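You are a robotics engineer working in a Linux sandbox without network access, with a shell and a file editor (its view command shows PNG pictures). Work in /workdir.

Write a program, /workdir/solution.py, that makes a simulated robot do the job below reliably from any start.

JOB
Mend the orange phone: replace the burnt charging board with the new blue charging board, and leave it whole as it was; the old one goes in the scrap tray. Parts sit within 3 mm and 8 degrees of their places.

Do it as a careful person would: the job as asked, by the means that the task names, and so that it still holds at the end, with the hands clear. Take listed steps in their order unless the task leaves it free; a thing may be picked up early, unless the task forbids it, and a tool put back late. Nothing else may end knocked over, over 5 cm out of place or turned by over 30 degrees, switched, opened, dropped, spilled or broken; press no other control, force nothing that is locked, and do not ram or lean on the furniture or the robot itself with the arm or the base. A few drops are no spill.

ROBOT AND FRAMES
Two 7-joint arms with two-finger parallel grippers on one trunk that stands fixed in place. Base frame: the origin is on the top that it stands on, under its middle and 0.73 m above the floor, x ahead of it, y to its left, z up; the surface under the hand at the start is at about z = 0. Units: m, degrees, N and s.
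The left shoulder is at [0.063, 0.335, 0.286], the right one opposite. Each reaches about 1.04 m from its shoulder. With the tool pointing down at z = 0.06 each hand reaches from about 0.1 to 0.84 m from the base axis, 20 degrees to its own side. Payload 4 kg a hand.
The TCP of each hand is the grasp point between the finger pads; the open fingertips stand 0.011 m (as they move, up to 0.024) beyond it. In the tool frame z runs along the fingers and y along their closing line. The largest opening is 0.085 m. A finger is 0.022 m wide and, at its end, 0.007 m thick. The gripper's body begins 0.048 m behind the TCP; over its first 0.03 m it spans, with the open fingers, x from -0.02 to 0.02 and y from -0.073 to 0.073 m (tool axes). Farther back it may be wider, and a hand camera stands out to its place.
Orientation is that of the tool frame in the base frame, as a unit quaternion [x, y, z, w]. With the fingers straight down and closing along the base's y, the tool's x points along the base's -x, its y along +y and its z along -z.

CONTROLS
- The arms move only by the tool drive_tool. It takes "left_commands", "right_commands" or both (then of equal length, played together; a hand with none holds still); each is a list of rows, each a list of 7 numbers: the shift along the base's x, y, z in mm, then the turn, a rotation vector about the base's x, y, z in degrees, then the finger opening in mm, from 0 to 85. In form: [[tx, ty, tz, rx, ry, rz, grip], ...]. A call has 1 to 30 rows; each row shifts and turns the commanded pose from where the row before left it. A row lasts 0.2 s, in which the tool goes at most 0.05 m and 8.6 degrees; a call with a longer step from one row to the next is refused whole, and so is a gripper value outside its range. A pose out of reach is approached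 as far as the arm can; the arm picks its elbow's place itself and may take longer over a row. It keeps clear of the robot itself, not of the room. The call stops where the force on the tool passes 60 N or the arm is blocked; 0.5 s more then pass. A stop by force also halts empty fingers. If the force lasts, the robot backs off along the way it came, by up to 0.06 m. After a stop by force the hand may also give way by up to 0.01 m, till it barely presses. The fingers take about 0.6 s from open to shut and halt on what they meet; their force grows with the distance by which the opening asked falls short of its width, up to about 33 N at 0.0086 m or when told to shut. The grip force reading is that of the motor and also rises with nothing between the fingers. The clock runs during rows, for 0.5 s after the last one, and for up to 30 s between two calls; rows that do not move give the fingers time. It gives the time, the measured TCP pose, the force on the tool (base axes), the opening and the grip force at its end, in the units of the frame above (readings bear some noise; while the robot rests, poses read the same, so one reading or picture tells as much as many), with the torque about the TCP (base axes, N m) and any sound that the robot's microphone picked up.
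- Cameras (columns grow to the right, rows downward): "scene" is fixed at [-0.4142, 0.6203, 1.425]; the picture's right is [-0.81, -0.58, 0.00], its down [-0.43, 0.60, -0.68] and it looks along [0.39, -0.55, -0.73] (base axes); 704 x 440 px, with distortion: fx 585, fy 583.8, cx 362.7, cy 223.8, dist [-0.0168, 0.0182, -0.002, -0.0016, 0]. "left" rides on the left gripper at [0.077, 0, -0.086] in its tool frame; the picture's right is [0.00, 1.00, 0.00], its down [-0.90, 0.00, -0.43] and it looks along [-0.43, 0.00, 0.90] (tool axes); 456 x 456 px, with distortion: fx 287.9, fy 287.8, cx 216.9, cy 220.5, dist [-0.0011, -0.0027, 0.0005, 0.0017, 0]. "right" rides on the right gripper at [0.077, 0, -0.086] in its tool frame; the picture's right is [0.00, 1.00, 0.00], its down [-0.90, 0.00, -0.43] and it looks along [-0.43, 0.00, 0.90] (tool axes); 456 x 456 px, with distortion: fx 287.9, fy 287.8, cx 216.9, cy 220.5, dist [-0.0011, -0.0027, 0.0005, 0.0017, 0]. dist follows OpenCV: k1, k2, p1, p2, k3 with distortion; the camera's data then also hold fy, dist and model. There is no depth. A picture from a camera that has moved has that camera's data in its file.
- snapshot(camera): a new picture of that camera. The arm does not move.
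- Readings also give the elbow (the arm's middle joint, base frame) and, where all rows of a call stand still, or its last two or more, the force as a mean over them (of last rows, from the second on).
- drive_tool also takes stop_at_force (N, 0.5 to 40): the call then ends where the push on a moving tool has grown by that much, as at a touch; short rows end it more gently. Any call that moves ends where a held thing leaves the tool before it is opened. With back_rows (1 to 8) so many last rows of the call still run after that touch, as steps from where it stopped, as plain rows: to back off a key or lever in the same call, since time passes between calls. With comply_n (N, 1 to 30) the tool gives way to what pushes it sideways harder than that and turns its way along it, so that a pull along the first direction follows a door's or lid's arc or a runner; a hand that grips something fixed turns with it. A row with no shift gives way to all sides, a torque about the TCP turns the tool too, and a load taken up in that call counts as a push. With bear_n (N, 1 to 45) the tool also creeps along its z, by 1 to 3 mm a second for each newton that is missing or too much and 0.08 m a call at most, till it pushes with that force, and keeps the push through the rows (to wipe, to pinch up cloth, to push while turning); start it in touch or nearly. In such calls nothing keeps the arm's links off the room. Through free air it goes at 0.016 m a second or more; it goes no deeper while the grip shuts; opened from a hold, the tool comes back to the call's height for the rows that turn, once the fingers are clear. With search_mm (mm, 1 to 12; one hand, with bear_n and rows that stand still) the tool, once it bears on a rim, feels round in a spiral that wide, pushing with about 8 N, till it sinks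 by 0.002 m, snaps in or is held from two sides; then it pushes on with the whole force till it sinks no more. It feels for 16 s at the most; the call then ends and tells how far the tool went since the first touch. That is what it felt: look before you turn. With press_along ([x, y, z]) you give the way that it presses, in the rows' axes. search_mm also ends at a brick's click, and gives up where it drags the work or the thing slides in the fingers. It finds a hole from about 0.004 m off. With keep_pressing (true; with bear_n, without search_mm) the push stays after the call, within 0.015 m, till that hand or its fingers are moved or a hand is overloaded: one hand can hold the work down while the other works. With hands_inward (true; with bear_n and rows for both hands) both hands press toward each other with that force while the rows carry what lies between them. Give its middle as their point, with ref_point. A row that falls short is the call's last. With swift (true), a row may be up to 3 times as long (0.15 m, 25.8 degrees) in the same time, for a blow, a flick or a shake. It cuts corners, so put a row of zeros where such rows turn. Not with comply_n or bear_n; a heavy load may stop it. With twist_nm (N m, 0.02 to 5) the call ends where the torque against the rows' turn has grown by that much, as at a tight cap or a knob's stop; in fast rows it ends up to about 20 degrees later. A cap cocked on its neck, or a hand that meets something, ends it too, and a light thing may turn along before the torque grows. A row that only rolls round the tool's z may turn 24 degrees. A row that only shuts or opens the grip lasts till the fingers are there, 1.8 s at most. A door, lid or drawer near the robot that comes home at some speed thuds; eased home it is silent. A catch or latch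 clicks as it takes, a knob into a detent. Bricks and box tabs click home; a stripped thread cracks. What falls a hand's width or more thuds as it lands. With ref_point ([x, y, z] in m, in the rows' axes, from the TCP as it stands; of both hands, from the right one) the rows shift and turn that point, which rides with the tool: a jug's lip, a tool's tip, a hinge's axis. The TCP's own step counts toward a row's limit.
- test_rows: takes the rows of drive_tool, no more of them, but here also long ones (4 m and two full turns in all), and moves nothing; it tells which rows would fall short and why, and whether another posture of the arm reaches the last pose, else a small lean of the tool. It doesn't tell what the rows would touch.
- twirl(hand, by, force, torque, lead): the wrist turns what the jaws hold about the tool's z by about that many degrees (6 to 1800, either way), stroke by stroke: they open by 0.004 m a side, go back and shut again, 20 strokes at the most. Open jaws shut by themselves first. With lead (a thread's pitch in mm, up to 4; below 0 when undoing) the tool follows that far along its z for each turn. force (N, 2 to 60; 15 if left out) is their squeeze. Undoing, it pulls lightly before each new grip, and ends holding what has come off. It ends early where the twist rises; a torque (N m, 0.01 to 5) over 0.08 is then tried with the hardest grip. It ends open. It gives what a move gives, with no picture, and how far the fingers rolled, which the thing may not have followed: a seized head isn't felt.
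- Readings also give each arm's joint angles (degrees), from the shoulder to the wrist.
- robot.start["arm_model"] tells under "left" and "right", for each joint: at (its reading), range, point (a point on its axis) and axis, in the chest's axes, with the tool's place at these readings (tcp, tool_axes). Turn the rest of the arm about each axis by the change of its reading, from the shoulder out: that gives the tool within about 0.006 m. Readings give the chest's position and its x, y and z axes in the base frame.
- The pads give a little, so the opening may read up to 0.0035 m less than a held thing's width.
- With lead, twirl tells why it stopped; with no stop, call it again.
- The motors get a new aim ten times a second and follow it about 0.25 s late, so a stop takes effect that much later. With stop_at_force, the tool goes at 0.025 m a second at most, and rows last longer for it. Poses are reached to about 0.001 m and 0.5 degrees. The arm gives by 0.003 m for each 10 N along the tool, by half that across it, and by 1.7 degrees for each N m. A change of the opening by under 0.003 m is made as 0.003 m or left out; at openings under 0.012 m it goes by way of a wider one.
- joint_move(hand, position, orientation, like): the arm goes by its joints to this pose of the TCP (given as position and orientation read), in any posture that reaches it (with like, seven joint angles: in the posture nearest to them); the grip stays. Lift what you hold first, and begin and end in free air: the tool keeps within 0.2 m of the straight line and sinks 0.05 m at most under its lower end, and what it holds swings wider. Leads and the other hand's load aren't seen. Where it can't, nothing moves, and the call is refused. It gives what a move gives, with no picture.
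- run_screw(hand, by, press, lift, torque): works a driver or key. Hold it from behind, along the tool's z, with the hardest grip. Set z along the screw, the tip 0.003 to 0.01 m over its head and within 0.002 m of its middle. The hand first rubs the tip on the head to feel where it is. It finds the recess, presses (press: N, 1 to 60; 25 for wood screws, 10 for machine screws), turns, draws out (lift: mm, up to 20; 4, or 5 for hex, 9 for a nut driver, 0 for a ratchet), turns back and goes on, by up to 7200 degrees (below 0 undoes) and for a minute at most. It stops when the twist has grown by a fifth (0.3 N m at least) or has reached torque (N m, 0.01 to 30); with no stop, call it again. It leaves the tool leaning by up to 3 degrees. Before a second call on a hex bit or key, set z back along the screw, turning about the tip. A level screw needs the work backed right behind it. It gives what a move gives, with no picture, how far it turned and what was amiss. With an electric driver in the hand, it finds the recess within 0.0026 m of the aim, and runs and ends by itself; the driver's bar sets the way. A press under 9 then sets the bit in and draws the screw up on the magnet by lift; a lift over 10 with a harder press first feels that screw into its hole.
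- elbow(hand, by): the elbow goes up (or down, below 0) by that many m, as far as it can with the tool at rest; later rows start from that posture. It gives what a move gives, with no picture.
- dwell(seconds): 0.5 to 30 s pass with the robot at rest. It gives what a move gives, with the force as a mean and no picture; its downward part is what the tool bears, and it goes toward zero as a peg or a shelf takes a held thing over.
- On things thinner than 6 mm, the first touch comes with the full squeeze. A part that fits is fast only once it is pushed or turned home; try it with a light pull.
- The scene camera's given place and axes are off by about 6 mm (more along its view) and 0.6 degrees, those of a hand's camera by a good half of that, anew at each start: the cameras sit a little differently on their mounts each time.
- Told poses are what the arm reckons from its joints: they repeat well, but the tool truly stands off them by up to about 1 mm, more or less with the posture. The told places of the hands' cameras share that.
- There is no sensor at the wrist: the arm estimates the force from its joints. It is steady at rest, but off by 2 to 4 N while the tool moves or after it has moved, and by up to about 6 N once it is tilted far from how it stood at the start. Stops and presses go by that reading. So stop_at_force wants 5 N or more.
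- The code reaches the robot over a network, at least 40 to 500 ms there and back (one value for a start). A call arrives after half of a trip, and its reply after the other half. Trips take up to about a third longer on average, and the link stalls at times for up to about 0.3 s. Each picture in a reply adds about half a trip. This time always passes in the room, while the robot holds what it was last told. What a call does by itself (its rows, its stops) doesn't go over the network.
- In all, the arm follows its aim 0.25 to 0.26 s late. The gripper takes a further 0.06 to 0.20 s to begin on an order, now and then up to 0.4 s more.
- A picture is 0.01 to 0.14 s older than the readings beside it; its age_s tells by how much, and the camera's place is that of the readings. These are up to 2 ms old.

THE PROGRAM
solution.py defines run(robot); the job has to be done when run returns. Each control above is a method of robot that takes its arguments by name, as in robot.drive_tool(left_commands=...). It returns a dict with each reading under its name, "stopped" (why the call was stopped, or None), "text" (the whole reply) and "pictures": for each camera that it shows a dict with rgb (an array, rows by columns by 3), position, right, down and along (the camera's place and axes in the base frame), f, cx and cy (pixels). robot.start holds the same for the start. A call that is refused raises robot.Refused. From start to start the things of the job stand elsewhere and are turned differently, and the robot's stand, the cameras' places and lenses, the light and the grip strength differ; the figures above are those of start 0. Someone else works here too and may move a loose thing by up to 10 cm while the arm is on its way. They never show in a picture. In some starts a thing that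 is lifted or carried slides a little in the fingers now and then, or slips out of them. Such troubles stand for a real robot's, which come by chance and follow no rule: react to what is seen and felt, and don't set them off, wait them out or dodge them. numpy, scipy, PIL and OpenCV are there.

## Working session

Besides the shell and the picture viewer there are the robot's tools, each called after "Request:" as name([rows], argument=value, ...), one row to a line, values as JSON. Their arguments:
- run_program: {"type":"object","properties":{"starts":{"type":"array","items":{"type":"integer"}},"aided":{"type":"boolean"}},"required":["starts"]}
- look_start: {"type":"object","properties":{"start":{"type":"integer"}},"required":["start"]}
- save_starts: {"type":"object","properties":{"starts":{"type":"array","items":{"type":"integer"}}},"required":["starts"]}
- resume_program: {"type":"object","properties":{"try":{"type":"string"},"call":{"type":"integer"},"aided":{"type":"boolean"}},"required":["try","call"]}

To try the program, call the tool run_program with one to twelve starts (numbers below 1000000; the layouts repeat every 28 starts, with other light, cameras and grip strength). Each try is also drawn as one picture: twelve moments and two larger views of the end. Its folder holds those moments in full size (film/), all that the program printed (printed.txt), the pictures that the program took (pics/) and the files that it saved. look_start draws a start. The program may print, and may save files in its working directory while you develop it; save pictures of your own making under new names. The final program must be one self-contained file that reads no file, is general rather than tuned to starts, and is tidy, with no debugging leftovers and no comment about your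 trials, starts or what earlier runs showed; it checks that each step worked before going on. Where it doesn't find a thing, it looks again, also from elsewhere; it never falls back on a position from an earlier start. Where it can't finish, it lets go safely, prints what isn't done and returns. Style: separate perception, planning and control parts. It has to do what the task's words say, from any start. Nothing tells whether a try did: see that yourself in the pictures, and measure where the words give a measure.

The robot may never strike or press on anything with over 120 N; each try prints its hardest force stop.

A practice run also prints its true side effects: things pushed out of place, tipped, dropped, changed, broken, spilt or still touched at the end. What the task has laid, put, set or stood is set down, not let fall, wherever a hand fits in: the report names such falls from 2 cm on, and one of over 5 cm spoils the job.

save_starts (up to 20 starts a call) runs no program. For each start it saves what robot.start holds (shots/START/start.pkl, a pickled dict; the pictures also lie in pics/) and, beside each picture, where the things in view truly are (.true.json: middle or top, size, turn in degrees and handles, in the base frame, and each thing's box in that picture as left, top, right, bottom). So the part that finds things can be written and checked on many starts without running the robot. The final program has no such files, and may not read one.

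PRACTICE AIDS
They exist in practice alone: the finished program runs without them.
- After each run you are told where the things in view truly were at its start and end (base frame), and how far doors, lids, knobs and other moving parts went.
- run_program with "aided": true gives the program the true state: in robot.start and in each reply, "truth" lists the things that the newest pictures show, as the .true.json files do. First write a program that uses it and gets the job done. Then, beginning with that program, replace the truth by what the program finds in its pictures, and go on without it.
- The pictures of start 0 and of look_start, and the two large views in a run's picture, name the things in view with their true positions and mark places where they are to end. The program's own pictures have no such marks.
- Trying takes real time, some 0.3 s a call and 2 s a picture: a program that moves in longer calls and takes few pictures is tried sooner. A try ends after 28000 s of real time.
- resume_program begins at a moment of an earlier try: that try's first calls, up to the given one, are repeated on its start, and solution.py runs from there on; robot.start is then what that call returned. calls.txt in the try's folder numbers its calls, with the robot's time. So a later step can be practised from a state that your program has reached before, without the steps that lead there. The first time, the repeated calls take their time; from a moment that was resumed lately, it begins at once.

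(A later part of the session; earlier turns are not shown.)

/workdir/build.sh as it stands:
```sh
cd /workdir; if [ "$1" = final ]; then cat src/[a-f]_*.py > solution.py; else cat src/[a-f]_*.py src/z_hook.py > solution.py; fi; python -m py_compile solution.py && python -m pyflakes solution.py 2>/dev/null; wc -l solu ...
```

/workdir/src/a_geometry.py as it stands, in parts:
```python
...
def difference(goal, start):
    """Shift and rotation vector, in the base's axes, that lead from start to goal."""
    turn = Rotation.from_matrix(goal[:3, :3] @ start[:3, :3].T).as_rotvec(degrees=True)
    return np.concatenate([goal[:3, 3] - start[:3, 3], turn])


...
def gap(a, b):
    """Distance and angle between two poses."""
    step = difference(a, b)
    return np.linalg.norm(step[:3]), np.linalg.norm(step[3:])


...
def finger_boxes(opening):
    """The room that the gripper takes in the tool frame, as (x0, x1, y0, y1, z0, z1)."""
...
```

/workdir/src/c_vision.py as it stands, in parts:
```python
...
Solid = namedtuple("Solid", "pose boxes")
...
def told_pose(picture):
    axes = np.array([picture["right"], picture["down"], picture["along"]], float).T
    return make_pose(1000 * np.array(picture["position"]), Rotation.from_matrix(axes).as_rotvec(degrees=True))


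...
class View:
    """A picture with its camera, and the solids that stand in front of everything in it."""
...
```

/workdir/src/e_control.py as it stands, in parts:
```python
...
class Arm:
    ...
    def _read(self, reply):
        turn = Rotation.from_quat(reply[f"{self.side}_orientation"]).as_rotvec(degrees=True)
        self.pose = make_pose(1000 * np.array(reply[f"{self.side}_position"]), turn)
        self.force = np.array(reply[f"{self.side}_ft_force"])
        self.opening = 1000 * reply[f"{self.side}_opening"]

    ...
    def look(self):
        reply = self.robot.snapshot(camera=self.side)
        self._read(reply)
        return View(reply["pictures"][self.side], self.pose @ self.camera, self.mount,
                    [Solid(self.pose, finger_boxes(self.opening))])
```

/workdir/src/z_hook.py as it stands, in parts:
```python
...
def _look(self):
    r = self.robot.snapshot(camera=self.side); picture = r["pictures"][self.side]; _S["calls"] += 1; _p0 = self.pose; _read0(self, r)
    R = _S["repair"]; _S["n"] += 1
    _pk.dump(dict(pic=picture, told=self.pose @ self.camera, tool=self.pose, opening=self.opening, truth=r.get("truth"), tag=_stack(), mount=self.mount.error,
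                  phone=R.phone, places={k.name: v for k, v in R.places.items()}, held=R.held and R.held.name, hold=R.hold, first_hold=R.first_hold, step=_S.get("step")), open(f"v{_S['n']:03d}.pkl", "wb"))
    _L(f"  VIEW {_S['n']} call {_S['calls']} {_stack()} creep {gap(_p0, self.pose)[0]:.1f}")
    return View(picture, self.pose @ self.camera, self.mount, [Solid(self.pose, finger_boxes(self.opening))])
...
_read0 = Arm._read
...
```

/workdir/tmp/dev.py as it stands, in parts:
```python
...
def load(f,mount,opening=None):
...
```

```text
truly, at the end (base frame, m): new blue charging board middle [0.19, -0.16, 0.018], turned -91.0 degrees; orange back cover middle [0.195, -0.275, 0.034], turned -90.0 degrees; scrap top [0.265, -0.065, 0.004], turned -90.0 degrees; white rest block middle [0.19, -0.16, 0.007], turned -91.0 degrees; scrap tray middle [0.265, -0.065, 0.009], turned -90.0 degrees; leaflet middle [0.465, -0.171, 0.133], turned -94.0 degrees; green round cell middle [0.242, -0.584, 0.037], turned -90.0 degrees; green round cell middle [0.198, -0.584, 0.037], turned -90.0 degrees; leaflet middle [0.464, -0.73, 0.133], turned -90.0 degrees; steel barrel middle [0.24, 0.085, 0.037], turned -90.0 degrees; green round cell middle [0.242, -0.54, 0.037], turned -90.0 degrees; green round cell middle [0.198, -0.54, 0.037], turned -90.0 degrees; green round cell middle [0.242, -0.496, 0.037], turned -90.0 degrees; green round cell middle [0.198, -0.496, 0.037], turned -90.0 degrees; wooden cell block middle [0.22, -0.54, 0.008], turned -90.0 degrees; mica sleeve middle [0.24, 0.155, 0.025], turned -90.0 degrees
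Traceback (most recent call last):
  File "solution.py", line 1207, in run
    repair.persist(action, arguments)
    ~~~~~~~~~~~~~~^^^^^^^^^^^^^^^^^^^
  File "solution.py", line 1249, in _w
    try: out = f(self, *a, **k)
               ~^^^^^^^^^^^^^^^
  File "solution.py", line 1184, in persist
    return action(*arguments)
  File "solution.py", line 879, in find_phone
    sighting = search(CLOSED_PHONE, self.arm.look(), point, 300, 0, leeway=LYING_ANYHOW)
                                    ~~~~~~~~~~~~~^^
  File "solution.py", line 1229, in _look
    r = self.robot.snapshot(camera=self.side); picture = r["pictures"][self.side]; _S["calls"] += 1; _p0 = self.pose; _read0(self, r)
                                                                                                                      ~~~~~~^^^^^^^^^
  File "solution.py", line 731, in _read
    turn = Rotation.from_quat(reply[f"{self.side}_orientation"]).as_rotvec(degrees=True)
                              ~~~~~^^^^^^^^^^^^^^^^^^^^^^^^^^^^
KeyError: 'left_orientation'

start 48: the program crashed; ended at 16 s after 6 calls; force stops 0; side effects: none; picture: runs/021_start48/film.png
truly, at the start (base frame, m): new blue charging board middle [0.228, -0.14, 0.018], turned -74.0 degrees; orange back cover middle [0.195, -0.275, 0.034], turned -90.0 degrees; scrap top [0.322, -0.159, 0.004], turned -104.0 degrees; leaflet middle [0.541, -0.162, 0.133], turned -90.0 degrees; scrap tray middle [0.322, -0.159, 0.009], turned -104.0 degrees; leaflet middle [0.464, -0.73, 0.133], turned -90.0 degrees; steel barrel middle [0.24, 0.085, 0.037], turned -90.0 degrees; white rest block middle [0.228, -0.14, 0.007], turned -74.0 degrees; brass nozzle middle [0.42, 0.13, 0.019], turned -90.0 degrees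; green round cell middle [0.242, -0.496, 0.037], turned -90.0 degrees; green round cell middle [0.242, -0.54, 0.037], turned -90.0 degrees; knurled ring nut middle [0.33, 0.145, 0.014], turned -90.0 degrees; green round cell middle [0.242, -0.584, 0.037], turned -90.0 degrees; mica sleeve middle [0.24, 0.155, 0.025], turned -90.0 degrees; green round cell middle [0.198, -0.496, 0.037], turned -90.0 degrees; wooden cell block middle [0.22, -0.54, 0.008], turned -90.0 degrees
truly, at the end (base frame, m): new blue charging board middle [0.228, -0.14, 0.018], turned -74.0 degrees; orange back cover middle [0.195, -0.275, 0.034], turned -90.0 degrees; scrap top [0.322, -0.159, 0.004], turned -104.0 degrees; white rest block middle [0.228, -0.14, 0.007], turned -74.0 degrees; scrap tray middle [0.322, -0.159, 0.009], turned -104.0 degrees; green round cell middle [0.242, -0.584, 0.037], turned -90.0 degrees; green round cell middle [0.198, -0.584, 0.037], turned -90.0 degrees; leaflet middle [0.464, -0.73, 0.133], turned -90.0 degrees; steel barrel middle [0.24, 0.085, 0.037], turned -90.0 degrees; green round cell middle [0.242, -0.54, 0.037], turned -90.0 degrees; green round cell middle [0.198, -0.54, 0.037], turned -90.0 degrees; green round cell middle [0.242, -0.496, 0.037], turned -90.0 degrees; green round cell middle [0.198, -0.496, 0.037], turned -90.0 degrees; leaflet middle [0.541, -0.162, 0.133], turned -90.0 degrees; wooden cell block middle [0.22, -0.54, 0.008], turned -90.0 degrees; mica sleeve middle [0.24, 0.155, 0.025], turned -90.0 degrees
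Traceback (most recent call last):
  File "solution.py", line 1207, in run
    repair.persist(action, arguments)
    ~~~~~~~~~~~~~~^^^^^^^^^^^^^^^^^^^
  File "solution.py", line 1249, in _w
    try: out = f(self, *a, **k)
               ~^^^^^^^^^^^^^^^
  File "solution.py", line 1184, in persist
    return action(*arguments)
  File "solution.py", line 879, in find_phone
    sighting = search(CLOSED_PHONE, self.arm.look(), point, 300, 0, leeway=LYING_ANYHOW)
                                    ~~~~~~~~~~~~~^^
  File "solution.py", line 1229, in _look
    r = self.robot.snapshot(camera=self.side); picture = r["pictures"][self.side]; _S["calls"] += 1; _p0 = self.pose; _read0(self, r)
                                                                                                                      ~~~~~~^^^^^^^^^
  File "solution.py", line 731, in _read
    turn = Rotation.from_quat(reply[f"{self.side}_orientation"]).as_rotvec(degrees=True)
                              ~~~~~^^^^^^^^^^^^^^^^^^^^^^^^^^^^
KeyError: 'left_orientation'

start 49: the program crashed; ended at 14 s after 6 calls; force stops 0; side effects: none; picture: runs/021_start49/film.png
truly, at the start (base frame, m): new blue charging board middle [0.24, -0.142, 0.018], turned -80.0 degrees; orange back cover middle [0.195, -0.275, 0.034], turned -90.0 degrees; scrap top [0.14, -0.16, 0.004], turned 64.0 degrees; leaflet middle [0.509, -0.144, 0.133], turned -100.0 degrees; leaflet middle [0.464, -0.73, 0.133], turned -90.0 degrees; green round cell middle [0.242, -0.584, 0.037], turned -90.0 degrees; green round cell middle [0.242, -0.54, 0.037], turned -90.0 degrees; green round cell middle [0.242, -0.496, 0.037], turned -90.0 degrees; green round cell middle [0.198, -0.54, 0.037], turned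 -90.0 degrees; brass nozzle middle [0.42, 0.13, 0.019], turned -90.0 degrees; green round cell middle [0.198, -0.496, 0.037], turned -90.0 degrees; wooden cell block middle [0.22, -0.54, 0.008], turned -90.0 degrees; knurled ring nut middle [0.33, 0.145, 0.014], turned -90.0 degrees; perforated heat guard middle [0.42, 0.215, 0.016], turned -90.0 degrees; steel barrel middle [0.24, 0.085, 0.037], turned -90.0 degrees; white rest block middle [0.24, -0.142, 0.007], turned -80.0 degrees
truly, at the end (base frame, m): new blue charging board middle [0.24, -0.142, 0.018], turned -80.0 degrees; orange back cover middle [0.195, -0.275, 0.034], turned -90.0 degrees; scrap top [0.14, -0.16, 0.004], turned 64.0 degrees; white rest block middle [0.24, -0.142, 0.007], turned -80.0 degrees; scrap tray middle [0.14, -0.16, 0.009], turned 64.0 degrees; green round cell middle [0.242, -0.584, 0.037], turned -90.0 degrees; green round cell middle [0.198, -0.584, 0.037], turned -90.0 degrees; leaflet middle [0.464, -0.73, 0.133], turned -90.0 degrees; steel barrel middle [0.24, 0.085, 0.037], turned -90.0 degrees; green round cell middle [0.242, -0.54, 0.037], turned -90.0 degrees; green round cell middle [0.198, -0.54, 0.037], turned -90.0 degrees; leaflet middle [0.509, -0.144, 0.133], turned -100.0 degrees; green round cell middle [0.242, -0.496, 0.037], turned -90.0 degrees; green round cell middle [0.198, -0.496, 0.037], turned -90.0 degrees; wooden cell block middle [0.22, -0.54, 0.008], turned -90.0 degrees; mica sleeve middle [0.24, 0.155, 0.025], turned -90.0 degrees
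Traceback (most recent call last):
  File "solution.py", line 1207, in run
    repair.persist(action, arguments)
    ~~~~~~~~~~~~~~^^^^^^^^^^^^^^^^^^^
  File "solution.py", line 1249, in _w
    try: out = f(self, *a, **k)
               ~^^^^^^^^^^^^^^^
  File "solution.py", line 1184, in persist
    return action(*arguments)
  File "solution.py", line 879, in find_phone
    sighting = search(CLOSED_PHONE, self.arm.look(), point, 300, 0, leeway=LYING_ANYHOW)
                                    ~~~~~~~~~~~~~^^
  File "solution.py", line 1229, in _look
    r = self.robot.snapshot(camera=self.side); picture = r["pictures"][self.side]; _S["calls"] += 1; _p0 = self.pose; _read0(self, r)
                                                                                                                      ~~~~~~^^^^^^^^^
  File "solution.py", line 731, in _read
    turn = Rotation.from_quat(reply[f"{self.side}_orientation"]).as_rotvec(degrees=True)
                              ~~~~~^^^^^^^^^^^^^^^^^^^^^^^^^^^^
KeyError: 'left_orientation'

start 50: the program crashed; ended at 17 s after 6 calls; force stops 0; side effects: none; picture: runs/021_start50/film.png
truly, at the start (base frame, m): new blue charging board middle [0.228, -0.171, 0.018], turned -101.0 degrees; orange back cover middle [0.195, -0.275, 0.034], turned -90.0 degrees; scrap top [0.265, -0.065, 0.004], turned -90.0 degrees; leaflet middle [0.448, -0.136, 0.133], turned -83.0 degrees; green round cell middle [0.242, -0.496, 0.037], turned -90.0 degrees; green round cell middle [0.242, -0.54, 0.037], turned -90.0 degrees; green round cell middle [0.242, -0.584, 0.037], turned -90.0 degrees; leaflet middle [0.464, -0.73, 0.133], turned -90.0 degrees; green round cell middle [0.198, -0.496, 0.037], turned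 -90.0 degrees; green round cell middle [0.198, -0.54, 0.037], turned -90.0 degrees; wooden cell block middle [0.22, -0.54, 0.008], turned -90.0 degrees; scrap tray middle [0.265, -0.065, 0.009], turned -90.0 degrees; steel barrel middle [0.24, 0.085, 0.037], turned -90.0 degrees; brass nozzle middle [0.42, 0.13, 0.019], turned -90.0 degrees; knurled ring nut middle [0.33, 0.145, 0.014], turned -90.0 degrees; white rest block middle [0.228, -0.171, 0.007], turned -101.0 degrees
truly, at the end (base frame, m): new blue charging board middle [0.228, -0.171, 0.018], turned -101.0 degrees; orange back cover middle [0.195, -0.275, 0.034], turned -90.0 degrees; scrap top [0.265, -0.065, 0.004], turned -90.0 degrees; white rest block middle [0.228, -0.171, 0.007], turned -101.0 degrees; scrap tray middle [0.265, -0.065, 0.009], turned -90.0 degrees; leaflet middle [0.448, -0.136, 0.133], turned -83.0 degrees; green round cell middle [0.242, -0.584, 0.037], turned -90.0 degrees; green round cell middle [0.198, -0.584, 0.037], turned -90.0 degrees; leaflet middle [0.464, -0.73, 0.133], turned -90.0 degrees; steel barrel middle [0.24, 0.085, 0.037], turned -90.0 degrees; green round cell middle [0.242, -0.54, 0.037], turned -90.0 degrees; green round cell middle [0.198, -0.54, 0.037], turned -90.0 degrees; green round cell middle [0.242, -0.496, 0.037], turned -90.0 degrees; green round cell middle [0.198, -0.496, 0.037], turned -90.0 degrees; wooden cell block middle [0.22, -0.54, 0.008], turned -90.0 degrees; mica sleeve middle [0.24, 0.155, 0.025], turned -90.0 degrees
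Traceback (most recent call last):
  File "solution.py", line 1207, in run
    repair.persist(action, arguments)
    ~~~~~~~~~~~~~~^^^^^^^^^^^^^^^^^^^
  File "solution.py", line 1249, in _w
    try: out = f(self, *a, **k)
               ~^^^^^^^^^^^^^^^
  File "solution.py", line 1184, in persist
    return action(*arguments)
  File "solution.py", line 879, in find_phone
    sighting = search(CLOSED_PHONE, self.arm.look(), point, 300, 0, leeway=LYING_ANYHOW)
                                    ~~~~~~~~~~~~~^^
  File "solution.py", line 1229, in _look
    r = self.robot.snapshot(camera=self.side); picture = r["pictures"][self.side]; _S["calls"] += 1; _p0 = self.pose; _read0(self, r)
                                                                                                                      ~~~~~~^^^^^^^^^
  File "solution.py", line 731, in _read
    turn = Rotation.from_quat(reply[f"{self.side}_orientation"]).as_rotvec(degrees=True)
                              ~~~~~^^^^^^^^^^^^^^^^^^^^^^^^^^^^
KeyError: 'left_orientation'

start 51: the program crashed; ended at 14 s after 6 calls; force stops 0; side effects: none; picture: runs/021_start51/film.png
truly, at the start (base frame, m): new blue charging board middle [0.184, -0.148, 0.018], turned -81.0 degrees; orange back cover middle [0.195, -0.275, 0.034], turned -90.0 degrees; scrap top [0.265, -0.065, 0.004], turned -90.0 degrees; leaflet middle [0.504, -0.137, 0.133], turned -87.0 degrees; green round cell middle [0.242, -0.496, 0.037], turned -90.0 degrees; green round cell middle [0.242, -0.54, 0.037], turned -90.0 degrees; green round cell middle [0.198, -0.496, 0.037], turned -90.0 degrees; scrap tray middle [0.265, -0.065, 0.009], turned -90.0 degrees; brass nozzle middle [0.42, 0.13, 0.019], turned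 -90.0 degrees; green round cell middle [0.198, -0.54, 0.037], turned -90.0 degrees; green round cell middle [0.242, -0.584, 0.037], turned -90.0 degrees; wooden cell block middle [0.22, -0.54, 0.008], turned -90.0 degrees; steel barrel middle [0.24, 0.085, 0.037], turned -90.0 degrees; green round cell middle [0.198, -0.584, 0.037], turned -90.0 degrees; knurled ring nut middle [0.33, 0.145, 0.014], turned -90.0 degrees; white rest block middle [0.184, -0.148, 0.007], turned -81.0 degrees
truly, at the end (base frame, m): new blue charging board middle [0.184, -0.148, 0.018], turned -81.0 degrees; orange back cover middle [0.195, -0.275, 0.034], turned -90.0 degrees; scrap top [0.265, -0.065, 0.004], turned -90.0 degrees; white rest block middle [0.184, -0.148, 0.007], turned -81.0 degrees; scrap tray middle [0.265, -0.065, 0.009], turned -90.0 degrees; green round cell middle [0.242, -0.584, 0.037], turned -90.0 degrees; green round cell middle [0.242, -0.54, 0.037], turned -90.0 degrees; green round cell middle [0.198, -0.584, 0.037], turned -90.0 degrees; green round cell middle [0.198, -0.54, 0.037], turned -90.0 degrees; leaflet middle [0.464, -0.73, 0.133], turned -90.0 degrees; green round cell middle [0.242, -0.496, 0.037], turned -90.0 degrees; steel barrel middle [0.24, 0.085, 0.037], turned -90.0 degrees; green round cell middle [0.198, -0.496, 0.037], turned -90.0 degrees; leaflet middle [0.504, -0.137, 0.133], turned -87.0 degrees; wooden cell block middle [0.22, -0.54, 0.008], turned -90.0 degrees; mica sleeve middle [0.24, 0.155, 0.025], turned -90.0 degrees
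Traceback (most recent call last):
  File "solution.py", line 1207, in run
    repair.persist(action, arguments)
    ~~~~~~~~~~~~~~^^^^^^^^^^^^^^^^^^^
  File "solution.py", line 1249, in _w
    try: out = f(self, *a, **k)
               ~^^^^^^^^^^^^^^^
  File "solution.py", line 1184, in persist
    return action(*arguments)
  File "solution.py", line 879, in find_phone
    sighting = search(CLOSED_PHONE, self.arm.look(), point, 300, 0, leeway=LYING_ANYHOW)
                                    ~~~~~~~~~~~~~^^
  File "solution.py", line 1229, in _look
    r = self.robot.snapshot(camera=self.side); picture = r["pictures"][self.side]; _S["calls"] += 1; _p0 = self.pose; _read0(self, r)
                                                                                                                      ~~~~~~^^^^^^^^^
  File "solution.py", line 731, in _read
    turn = Rotation.from_quat(reply[f"{self.side}_orientation"]).as_rotvec(degrees=True)
                              ~~~~~^^^^^^^^^^^^^^^^^^^^^^^^^^^^
KeyError: 'left_orientation'

start 52: the program crashed; ended at 16 s after 6 calls; force stops 0; side effects: none; picture: runs/021_start52/film.png
truly, at the start (base frame, m): new blue charging board middle [0.252, -0.172, 0.018], turned -97.0 degrees; orange back cover middle [0.195, -0.275, 0.034], turned -90.0 degrees; scrap top [0.127, -0.156, 0.004], turned 97.0 degrees; leaflet middle [0.512, -0.154, 0.133], turned -98.0 degrees; green round cell middle [0.242, -0.496, 0.037], turned -90.0 degrees; green round cell middle [0.242, -0.54, 0.037], turned -90.0 degrees; green round cell middle [0.198, -0.496, 0.037], turned -90.0 degrees; green round cell middle [0.242, -0.584, 0.037], turned -90.0 degrees; steel barrel middle [0.24, 0.085, 0.037],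 turned -90.0 degrees; green round cell middle [0.198, -0.54, 0.037], turned -90.0 degrees; white rest block middle [0.252, -0.172, 0.007], turned -97.0 degrees; brass nozzle middle [0.42, 0.13, 0.019], turned -90.0 degrees; green round cell middle [0.198, -0.584, 0.037], turned -90.0 degrees; wooden cell block middle [0.22, -0.54, 0.008], turned -90.0 degrees; knurled ring nut middle [0.33, 0.145, 0.014], turned -90.0 degrees; leaflet middle [0.464, -0.73, 0.133], turned -90.0 degrees
truly, at the end (base frame, m): new blue charging board middle [0.252, -0.172, 0.018], turned -97.0 degrees; orange back cover middle [0.195, -0.275, 0.034], turned -90.0 degrees; scrap top [0.127, -0.156, 0.004], turned 97.0 degrees; white rest block middle [0.252, -0.172, 0.007], turned -97.0 degrees; scrap tray middle [0.127, -0.156, 0.009], turned 97.0 degrees; green round cell middle [0.242, -0.584, 0.037], turned -90.0 degrees; green round cell middle [0.198, -0.584, 0.037], turned -90.0 degrees; leaflet middle [0.464, -0.73, 0.133], turned -90.0 degrees; green round cell middle [0.242, -0.54, 0.037], turned -90.0 degrees; steel barrel middle [0.24, 0.085, 0.037], turned -90.0 degrees; green round cell middle [0.198, -0.54, 0.037], turned -90.0 degrees; leaflet middle [0.512, -0.154, 0.133], turned -98.0 degrees; green round cell middle [0.242, -0.496, 0.037], turned -90.0 degrees; green round cell middle [0.198, -0.496, 0.037], turned -90.0 degrees; wooden cell block middle [0.22, -0.54, 0.008], turned -90.0 degrees; black bottom cap middle [0.065, -0.595, 0.009], turned -90.0 degrees
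Traceback (most recent call last):
  File "solution.py", line 1207, in run
    repair.persist(action, arguments)
    ~~~~~~~~~~~~~~^^^^^^^^^^^^^^^^^^^
  File "solution.py", line 1249, in _w
    try: out = f(self, *a, **k)
               ~^^^^^^^^^^^^^^^
  File "solution.py", line 1184, in persist
    return action(*arguments)
  File "solution.py", line 879, in find_phone
    sighting = search(CLOSED_PHONE, self.arm.look(), point, 300, 0, leeway=LYING_ANYHOW)
                                    ~~~~~~~~~~~~~^^
  File "solution.py", line 1229, in _look
    r = self.robot.snapshot(camera=self.side); picture = r["pictures"][self.side]; _S["calls"] += 1; _p0 = self.pose; _read0(self, r)
                                                                                                                      ~~~~~~^^^^^^^^^
  File "solution.py", line 731, in _read
    turn = Rotation.from_quat(reply[f"{self.side}_orientation"]).as_rotvec(degrees=True)
                              ~~~~~^^^^^^^^^^^^^^^^^^^^^^^^^^^^
KeyError: 'left_orientation'

start 53: the program crashed; ended at 15 s after 6 calls; force stops 0; side effects: none; picture: runs/021_start53/film.png
truly, at the start (base frame, m): new blue charging board middle [0.246, -0.132, 0.018], turned -73.0 degrees; orange back cover middle [0.195, -0.275, 0.034], turned -90.0 degrees; scrap top [0.126, -0.172, 0.004], turned 14.0 degrees; leaflet middle [0.514, -0.129, 0.133], turned -103.0 degrees; steel barrel middle [0.24, 0.085, 0.037], turned -90.0 degrees; brass nozzle middle [0.42, 0.13, 0.019], turned -90.0 degrees; leaflet middle [0.464, -0.73, 0.133], turned -90.0 degrees; knurled ring nut middle [0.33, 0.145, 0.014], turned -90.0 degrees; white rest block middle [0.246, -0.132, 0.007], turned -73.0 degrees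; mica sleeve middle [0.24, 0.155, 0.025], turned -90.0 degrees; green round cell middle [0.242, -0.54, 0.037], turned -90.0 degrees; green round cell middle [0.242, -0.496, 0.037], turned -90.0 degrees; green round cell middle [0.242, -0.584, 0.037], turned -90.0 degrees; perforated heat guard middle [0.42, 0.215, 0.016], turned -90.0 degrees; orange insulating ring middle [0.33, 0.225, 0.004], turned -90.0 degrees; green round cell middle [0.198, -0.54, 0.037], turned -90.0 degrees
truly, at the end (base frame, m): new blue charging board middle [0.246, -0.132, 0.018], turned -73.0 degrees; orange back cover middle [0.195, -0.275, 0.034], turned -90.0 degrees; scrap top [0.126, -0.172, 0.004], turned 14.0 degrees; white rest block middle [0.246, -0.132, 0.007], turned -73.0 degrees; scrap tray middle [0.126, -0.172, 0.009], turned 14.0 degrees; green round cell middle [0.242, -0.584, 0.037], turned -90.0 degrees; green round cell middle [0.198, -0.584, 0.037], turned -90.0 degrees; leaflet middle [0.464, -0.73, 0.133], turned -90.0 degrees; steel barrel middle [0.24, 0.085, 0.037], turned -90.0 degrees; leaflet middle [0.514, -0.129, 0.133], turned -103.0 degrees; green round cell middle [0.242, -0.54, 0.037], turned -90.0 degrees; green round cell middle [0.198, -0.54, 0.037], turned -90.0 degrees; green round cell middle [0.242, -0.496, 0.037], turned -90.0 degrees; green round cell middle [0.198, -0.496, 0.037], turned -90.0 degrees; wooden cell block middle [0.22, -0.54, 0.008], turned -90.0 degrees; mica sleeve middle [0.24, 0.155, 0.025], turned -90.0 degrees
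Traceback (most recent call last):
  File "solution.py", line 1207, in run
    repair.persist(action, arguments)
    ~~~~~~~~~~~~~~^^^^^^^^^^^^^^^^^^^
  File "solution.py", line 1249, in _w
    try: out = f(self, *a, **k)
               ~^^^^^^^^^^^^^^^
  File "solution.py", line 1184, in persist
    return action(*arguments)
  File "solution.py", line 879, in find_phone
    sighting = search(CLOSED_PHONE, self.arm.look(), point, 300, 0, leeway=LYING_ANYHOW)
                                    ~~~~~~~~~~~~~^^
  File "solution.py", line 1229, in _look
    r = self.robot.snapshot(camera=self.side); picture = r["pictures"][self.side]; _S["calls"] += 1; _p0 = self.pose; _read0(self, r)
                                                                                                                      ~~~~~~^^^^^^^^^
  File "solution.py", line 731, in _read
    turn = Rotation.from_quat(reply[f"{self.side}_orientation"]).as_rotvec(degrees=True)
                              ~~~~~^^^^^^^^^^^^^^^^^^^^^^^^^^^^
KeyError: 'left_orientation'

start 54: the program crashed; ended at 15 s after 6 calls; force stops 0; side effects: none; picture: runs/021_start54/film.png
truly, at the start (base frame, m): new blue charging board middle [0.248, -0.178, 0.018], turned -88.0 degrees; orange back cover middle [0.195, -0.275, 0.034], turned -90.0 degrees; scrap top [0.265, -0.065, 0.004], turned -90.0 degrees; leaflet middle [0.531, -0.138, 0.133], turned -77.0 degrees; leaflet middle [0.464, -0.73, 0.133], turned -90.0 degrees; green round cell middle [0.242, -0.496, 0.037], turned -90.0 degrees; green round cell middle [0.242, -0.54, 0.037], turned -90.0 degrees; green round cell middle [0.242, -0.584, 0.037], turned -90.0 degrees; brass nozzle middle [0.42, 0.13, 0.019], turned -90.0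 degrees; green round cell middle [0.198, -0.496, 0.037], turned -90.0 degrees; green round cell middle [0.198, -0.54, 0.037], turned -90.0 degrees; green round cell middle [0.198, -0.584, 0.037], turned -90.0 degrees; wooden cell block middle [0.22, -0.54, 0.008], turned -90.0 degrees; perforated heat guard middle [0.42, 0.215, 0.016], turned -90.0 degrees; knurled ring nut middle [0.33, 0.145, 0.014], turned -90.0 degrees; scrap tray middle [0.265, -0.065, 0.009], turned -90.0 degrees
truly, at the end (base frame, m): new blue charging board middle [0.248, -0.178, 0.018], turned -88.0 degrees; orange back cover middle [0.195, -0.275, 0.034], turned -90.0 degrees; scrap top [0.265, -0.065, 0.004], turned -90.0 degrees; white rest block middle [0.248, -0.178, 0.007], turned -88.0 degrees; scrap tray middle [0.265, -0.065, 0.009], turned -90.0 degrees; green round cell middle [0.242, -0.584, 0.037], turned -90.0 degrees; green round cell middle [0.198, -0.584, 0.037], turned -90.0 degrees; leaflet middle [0.464, -0.73, 0.133], turned -90.0 degrees; steel barrel middle [0.24, 0.085, 0.037], turned -90.0 degrees; green round cell middle [0.242, -0.54, 0.037], turned -90.0 degrees; green round cell middle [0.198, -0.54, 0.037], turned -90.0 degrees; green round cell middle [0.242, -0.496, 0.037], turned -90.0 degrees; green round cell middle [0.198, -0.496, 0.037], turned -90.0 degrees; leaflet middle [0.531, -0.138, 0.133], turned -77.0 degrees; wooden cell block middle [0.22, -0.54, 0.008], turned -90.0 degrees; mica sleeve middle [0.24, 0.155, 0.025], turned -90.0 degrees
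Traceback (most recent call last):
  File "solution.py", line 1207, in run
    repair.persist(action, arguments)
    ~~~~~~~~~~~~~~^^^^^^^^^^^^^^^^^^^
  File "solution.py", line 1249, in _w
    try: out = f(self, *a, **k)
               ~^^^^^^^^^^^^^^^
  File "solution.py", line 1184, in persist
    return action(*arguments)
  File "solution.py", line 879, in find_phone
    sighting = search(CLOSED_PHONE, self.arm.look(), point, 300, 0, leeway=LYING_ANYHOW)
                                    ~~~~~~~~~~~~~^^
  File "solution.py", line 1229, in _look
    r = self.robot.snapshot(camera=self.side); picture = r["pictures"][self.side]; _S["calls"] += 1; _p0 = self.pose; _read0(self, r)
                                                                                                                      ~~~~~~^^^^^^^^^
  File "solution.py", line 731, in _read
    turn = Rotation.from_quat(reply[f"{self.side}_orientation"]).as_rotvec(degrees=True)
                              ~~~~~^^^^^^^^^^^^^^^^^^^^^^^^^^^^
KeyError: 'left_orientation'

start 29: the program crashed; ended at 13 s after 6 calls; force stops 0; side effects: none; picture: runs/021_start29/film.png
truly, at the start (base frame, m): new blue charging board middle [0.186, -0.177, 0.018], turned -81.0 degrees; orange back cover middle [0.195, -0.275, 0.034], turned -90.0 degrees; scrap top [0.265, -0.065, 0.004], turned -90.0 degrees; leaflet middle [0.442, -0.155, 0.133], turned -86.0 degrees; leaflet middle [0.464, -0.73, 0.133], turned -90.0 degrees; green round cell middle [0.242, -0.54, 0.037], turned -90.0 degrees; green round cell middle [0.242, -0.584, 0.037], turned -90.0 degrees; scrap tray middle [0.265, -0.065, 0.009], turned -90.0 degrees; green round cell middle [0.242, -0.496, 0.037], turned -90.0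 degrees; brass nozzle middle [0.42, 0.13, 0.019], turned -90.0 degrees; green round cell middle [0.198, -0.54, 0.037], turned -90.0 degrees; green round cell middle [0.198, -0.584, 0.037], turned -90.0 degrees; green round cell middle [0.198, -0.496, 0.037], turned -90.0 degrees; steel barrel middle [0.24, 0.085, 0.037], turned -90.0 degrees; knurled ring nut middle [0.33, 0.145, 0.014], turned -90.0 degrees; wooden cell block middle [0.22, -0.54, 0.008], turned -90.0 degrees
truly, at the end (base frame, m): new blue charging board middle [0.186, -0.177, 0.018], turned -81.0 degrees; orange back cover middle [0.195, -0.275, 0.034], turned -90.0 degrees; scrap top [0.265, -0.065, 0.004], turned -90.0 degrees; white rest block middle [0.186, -0.177, 0.007], turned -81.0 degrees; leaflet middle [0.442, -0.155, 0.133], turned -86.0 degrees; scrap tray middle [0.265, -0.065, 0.009], turned -90.0 degrees; green round cell middle [0.242, -0.584, 0.037], turned -90.0 degrees; green round cell middle [0.198, -0.584, 0.037], turned -90.0 degrees; leaflet middle [0.464, -0.73, 0.133], turned -90.0 degrees; green round cell middle [0.242, -0.54, 0.037], turned -90.0 degrees; steel barrel middle [0.24, 0.085, 0.037], turned -90.0 degrees; green round cell middle [0.198, -0.54, 0.037], turned -90.0 degrees; green round cell middle [0.242, -0.496, 0.037], turned -90.0 degrees; green round cell middle [0.198, -0.496, 0.037], turned -90.0 degrees; wooden cell block middle [0.22, -0.54, 0.008], turned -90.0 degrees; mica sleeve middle [0.24, 0.155, 0.025], turned -90.0 degrees
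Traceback (most recent call last):
  File "solution.py", line 1207, in run
    repair.persist(action, arguments)
    ~~~~~~~~~~~~~~^^^^^^^^^^^^^^^^^^^
  File "solution.py", line 1249, in _w
    try: out = f(self, *a, **k)
               ~^^^^^^^^^^^^^^^
  File "solution.py", line 1184, in persist
    return action(*arguments)
  File "solution.py", line 879, in find_phone
    sighting = search(CLOSED_PHONE, self.arm.look(), point, 300, 0, leeway=LYING_ANYHOW)
                                    ~~~~~~~~~~~~~^^
  File "solution.py", line 1229, in _look
    r = self.robot.snapshot(camera=self.side); picture = r["pictures"][self.side]; _S["calls"] += 1; _p0 = self.pose; _read0(self, r)
                                                                                                                      ~~~~~~^^^^^^^^^
  File "solution.py", line 731, in _read
    turn = Rotation.from_quat(reply[f"{self.side}_orientation"]).as_rotvec(degrees=True)
                              ~~~~~^^^^^^^^^^^^^^^^^^^^^^^^^^^^
KeyError: 'left_orientation'
```

```bash
cd /workdir && rm -rf runs/021_* && python - <<'EOF'
def sub(f,a,b):
    s=open(f).read(); assert s.count(a)==1,(f,a,s.count(a)); open(f,'w').write(s.replace(a,b))
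sub('src/e_control.py','''        reply = self.robot.snapshot(camera=self.side)
        self._read(reply)
        return View(reply["pictures"][self.side], self.pose @ self.camera, self.mount,
                    [Solid(self.pose, finger_boxes(self.opening))])
''','''        picture = self.robot.snapshot(camera=self.side)["pictures"][self.side]
        fingers = Solid(self.pose, finger_boxes(self.opening))
        return View(picture, self.pose @ self.camera, self.mount, [fingers])
''')
sub('src/z_hook.py','; _p0 = self.pose; _read0(self, r)','')
sub('src/z_hook.py',' creep {gap(_p0, self.pose)[0]:.1f}','')
EOF
cat > tmp/s.py <<'EOF'
exec(open('tmp/dev.py').read())
for r in sorted(glob.glob('runs/020_*')):
    D=[pickle.load(open(f,'rb')) for f in sorted(glob.glob(r+'/v*.pkl'))]
    E=np.array([ (d['tool'][:3,:3].T@difference(told_pose(d['pic']),d['told'])[:3]) for d in D]); m=np.median(E,axis=0)
    print(r[9:],m,(E-m).std(0),abs(E-m).max(0), (E-m)[4])
EOF
python tmp/s.py; sh build.sh
```

```text
start29 [ 2.22 -1.9   0.17] [0.29 0.46 0.21] [0.81 1.93 0.8 ] [0.31 0.31 0.08]
start30 [-2.19  1.2   0.06] [0.32 0.68 0.18] [1.02 1.98 0.44] [-0.   -0.1   0.33]
start32 [-0.63  1.55 -0.09] [0.3  0.44 0.18] [0.73 1.43 0.55] [ 0.16 -0.   -0.05]
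start33 [-2.16  0.92 -0.25] [0.37 0.71 0.21] [0.96 2.09 0.55] [-0.22 -0.11 -0.  ]
start34 [ 0.75  1.64 -0.06] [0.53 0.26 0.21] [1.58 0.99 0.46] [ 0.17 -0.17  0.45]
start36 [2.03 0.39 0.06] [0.5  0.4  0.22] [1.64 1.03 0.62] [ 0.02 -0.1  -0.05]
start37 [2.2  0.78 0.1 ] [0.61 0.34 0.21] [1.61 1.24 0.52] [ 0.3   0.18 -0.1 ]
start38 [ 0.84  1.97 -0.01] [0.61 0.27 0.21] [1.58 1.08 0.69] [ 0.21 -0.21 -0.08]
start39 [-0.3  -2.19  0.1 ] [0.58 0.47 0.22] [1.6  1.35 0.5 ] [ 0.36 -0.4  -0.09]
start41 [1.25 1.05 0.04] [0.57 0.26 0.2 ] [1.55 0.99 0.61] [-0.57  0.44  0.21]
start42 [ 2.02 -1.17 -0.  ] [0.23 0.63 0.21] [0.78 1.8  0.51] [-0.12  0.15  0.  ]
start43 [2.24 1.02 0.37] [0.31 0.46 0.27] [1.34 1.17 0.68] [ 0.13 -0.05  0.28]
1267 solution.py
```

Request:
run_program(starts=[29], aided=true)

```text
start 29: the program ran to its end; ended at 372 s after 208 calls; force stops 0; side effects: none; picture: runs/022_start29/film.png
truly, at the start (base frame, m): new blue charging board middle [0.186, -0.177, 0.018], turned -81.0 degrees; orange back cover middle [0.195, -0.275, 0.034], turned -90.0 degrees; scrap top [0.265, -0.065, 0.004], turned -90.0 degrees; leaflet middle [0.442, -0.155, 0.133], turned -86.0 degrees; leaflet middle [0.464, -0.73, 0.133], turned -90.0 degrees; green round cell middle [0.242, -0.54, 0.037], turned -90.0 degrees; green round cell middle [0.242, -0.584, 0.037], turned -90.0 degrees; scrap tray middle [0.265, -0.065, 0.009], turned -90.0 degrees; green round cell middle [0.242, -0.496, 0.037], turned -90.0 degrees; brass nozzle middle [0.42, 0.13, 0.019], turned -90.0 degrees; green round cell middle [0.198, -0.54, 0.037], turned -90.0 degrees; green round cell middle [0.198, -0.584, 0.037], turned -90.0 degrees; green round cell middle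 [0.198, -0.496, 0.037], turned -90.0 degrees; steel barrel middle [0.24, 0.085, 0.037], turned -90.0 degrees; knurled ring nut middle [0.33, 0.145, 0.014], turned -90.0 degrees; wooden cell block middle [0.22, -0.54, 0.008], turned -90.0 degrees
truly, at the end (base frame, m): orange back cover middle [0.195, -0.275, 0.034], turned -90.0 degrees; burnt charging board middle [0.265, -0.067, 0.008], turned -90.0 degrees; scrap top [0.265, -0.065, 0.004], turned -90.0 degrees; white rest block middle [0.186, -0.177, 0.007], turned -81.0 degrees; green round cell middle [0.198, -0.496, 0.037], turned -90.0 degrees; green round cell middle [0.242, -0.496, 0.037], turned -90.0 degrees; scrap tray middle [0.265, -0.065, 0.009], turned -90.0 degrees; leaflet middle [0.442, -0.155, 0.133], turned -86.0 degrees; yellow cell spacer middle [0.065, -0.48, 0.011], turned -90.0 degrees; green round cell middle [0.198, -0.54, 0.037], turned -90.0 degrees; green round cell middle [0.242, -0.54, 0.037], turned -90.0 degrees; wooden cell block middle [0.22, -0.54, 0.008], turned -90.0 degrees; green round cell middle [0.198, -0.584, 0.037], turned -90.0 degrees; green round cell middle [0.242, -0.584, 0.037], turned -90.0 degrees; leaflet middle [0.464, -0.73, 0.133], turned -90.0 degrees; black bottom cap middle [0.065, -0.595, 0.009], turned -90.0 degrees
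The phone is mended.
```

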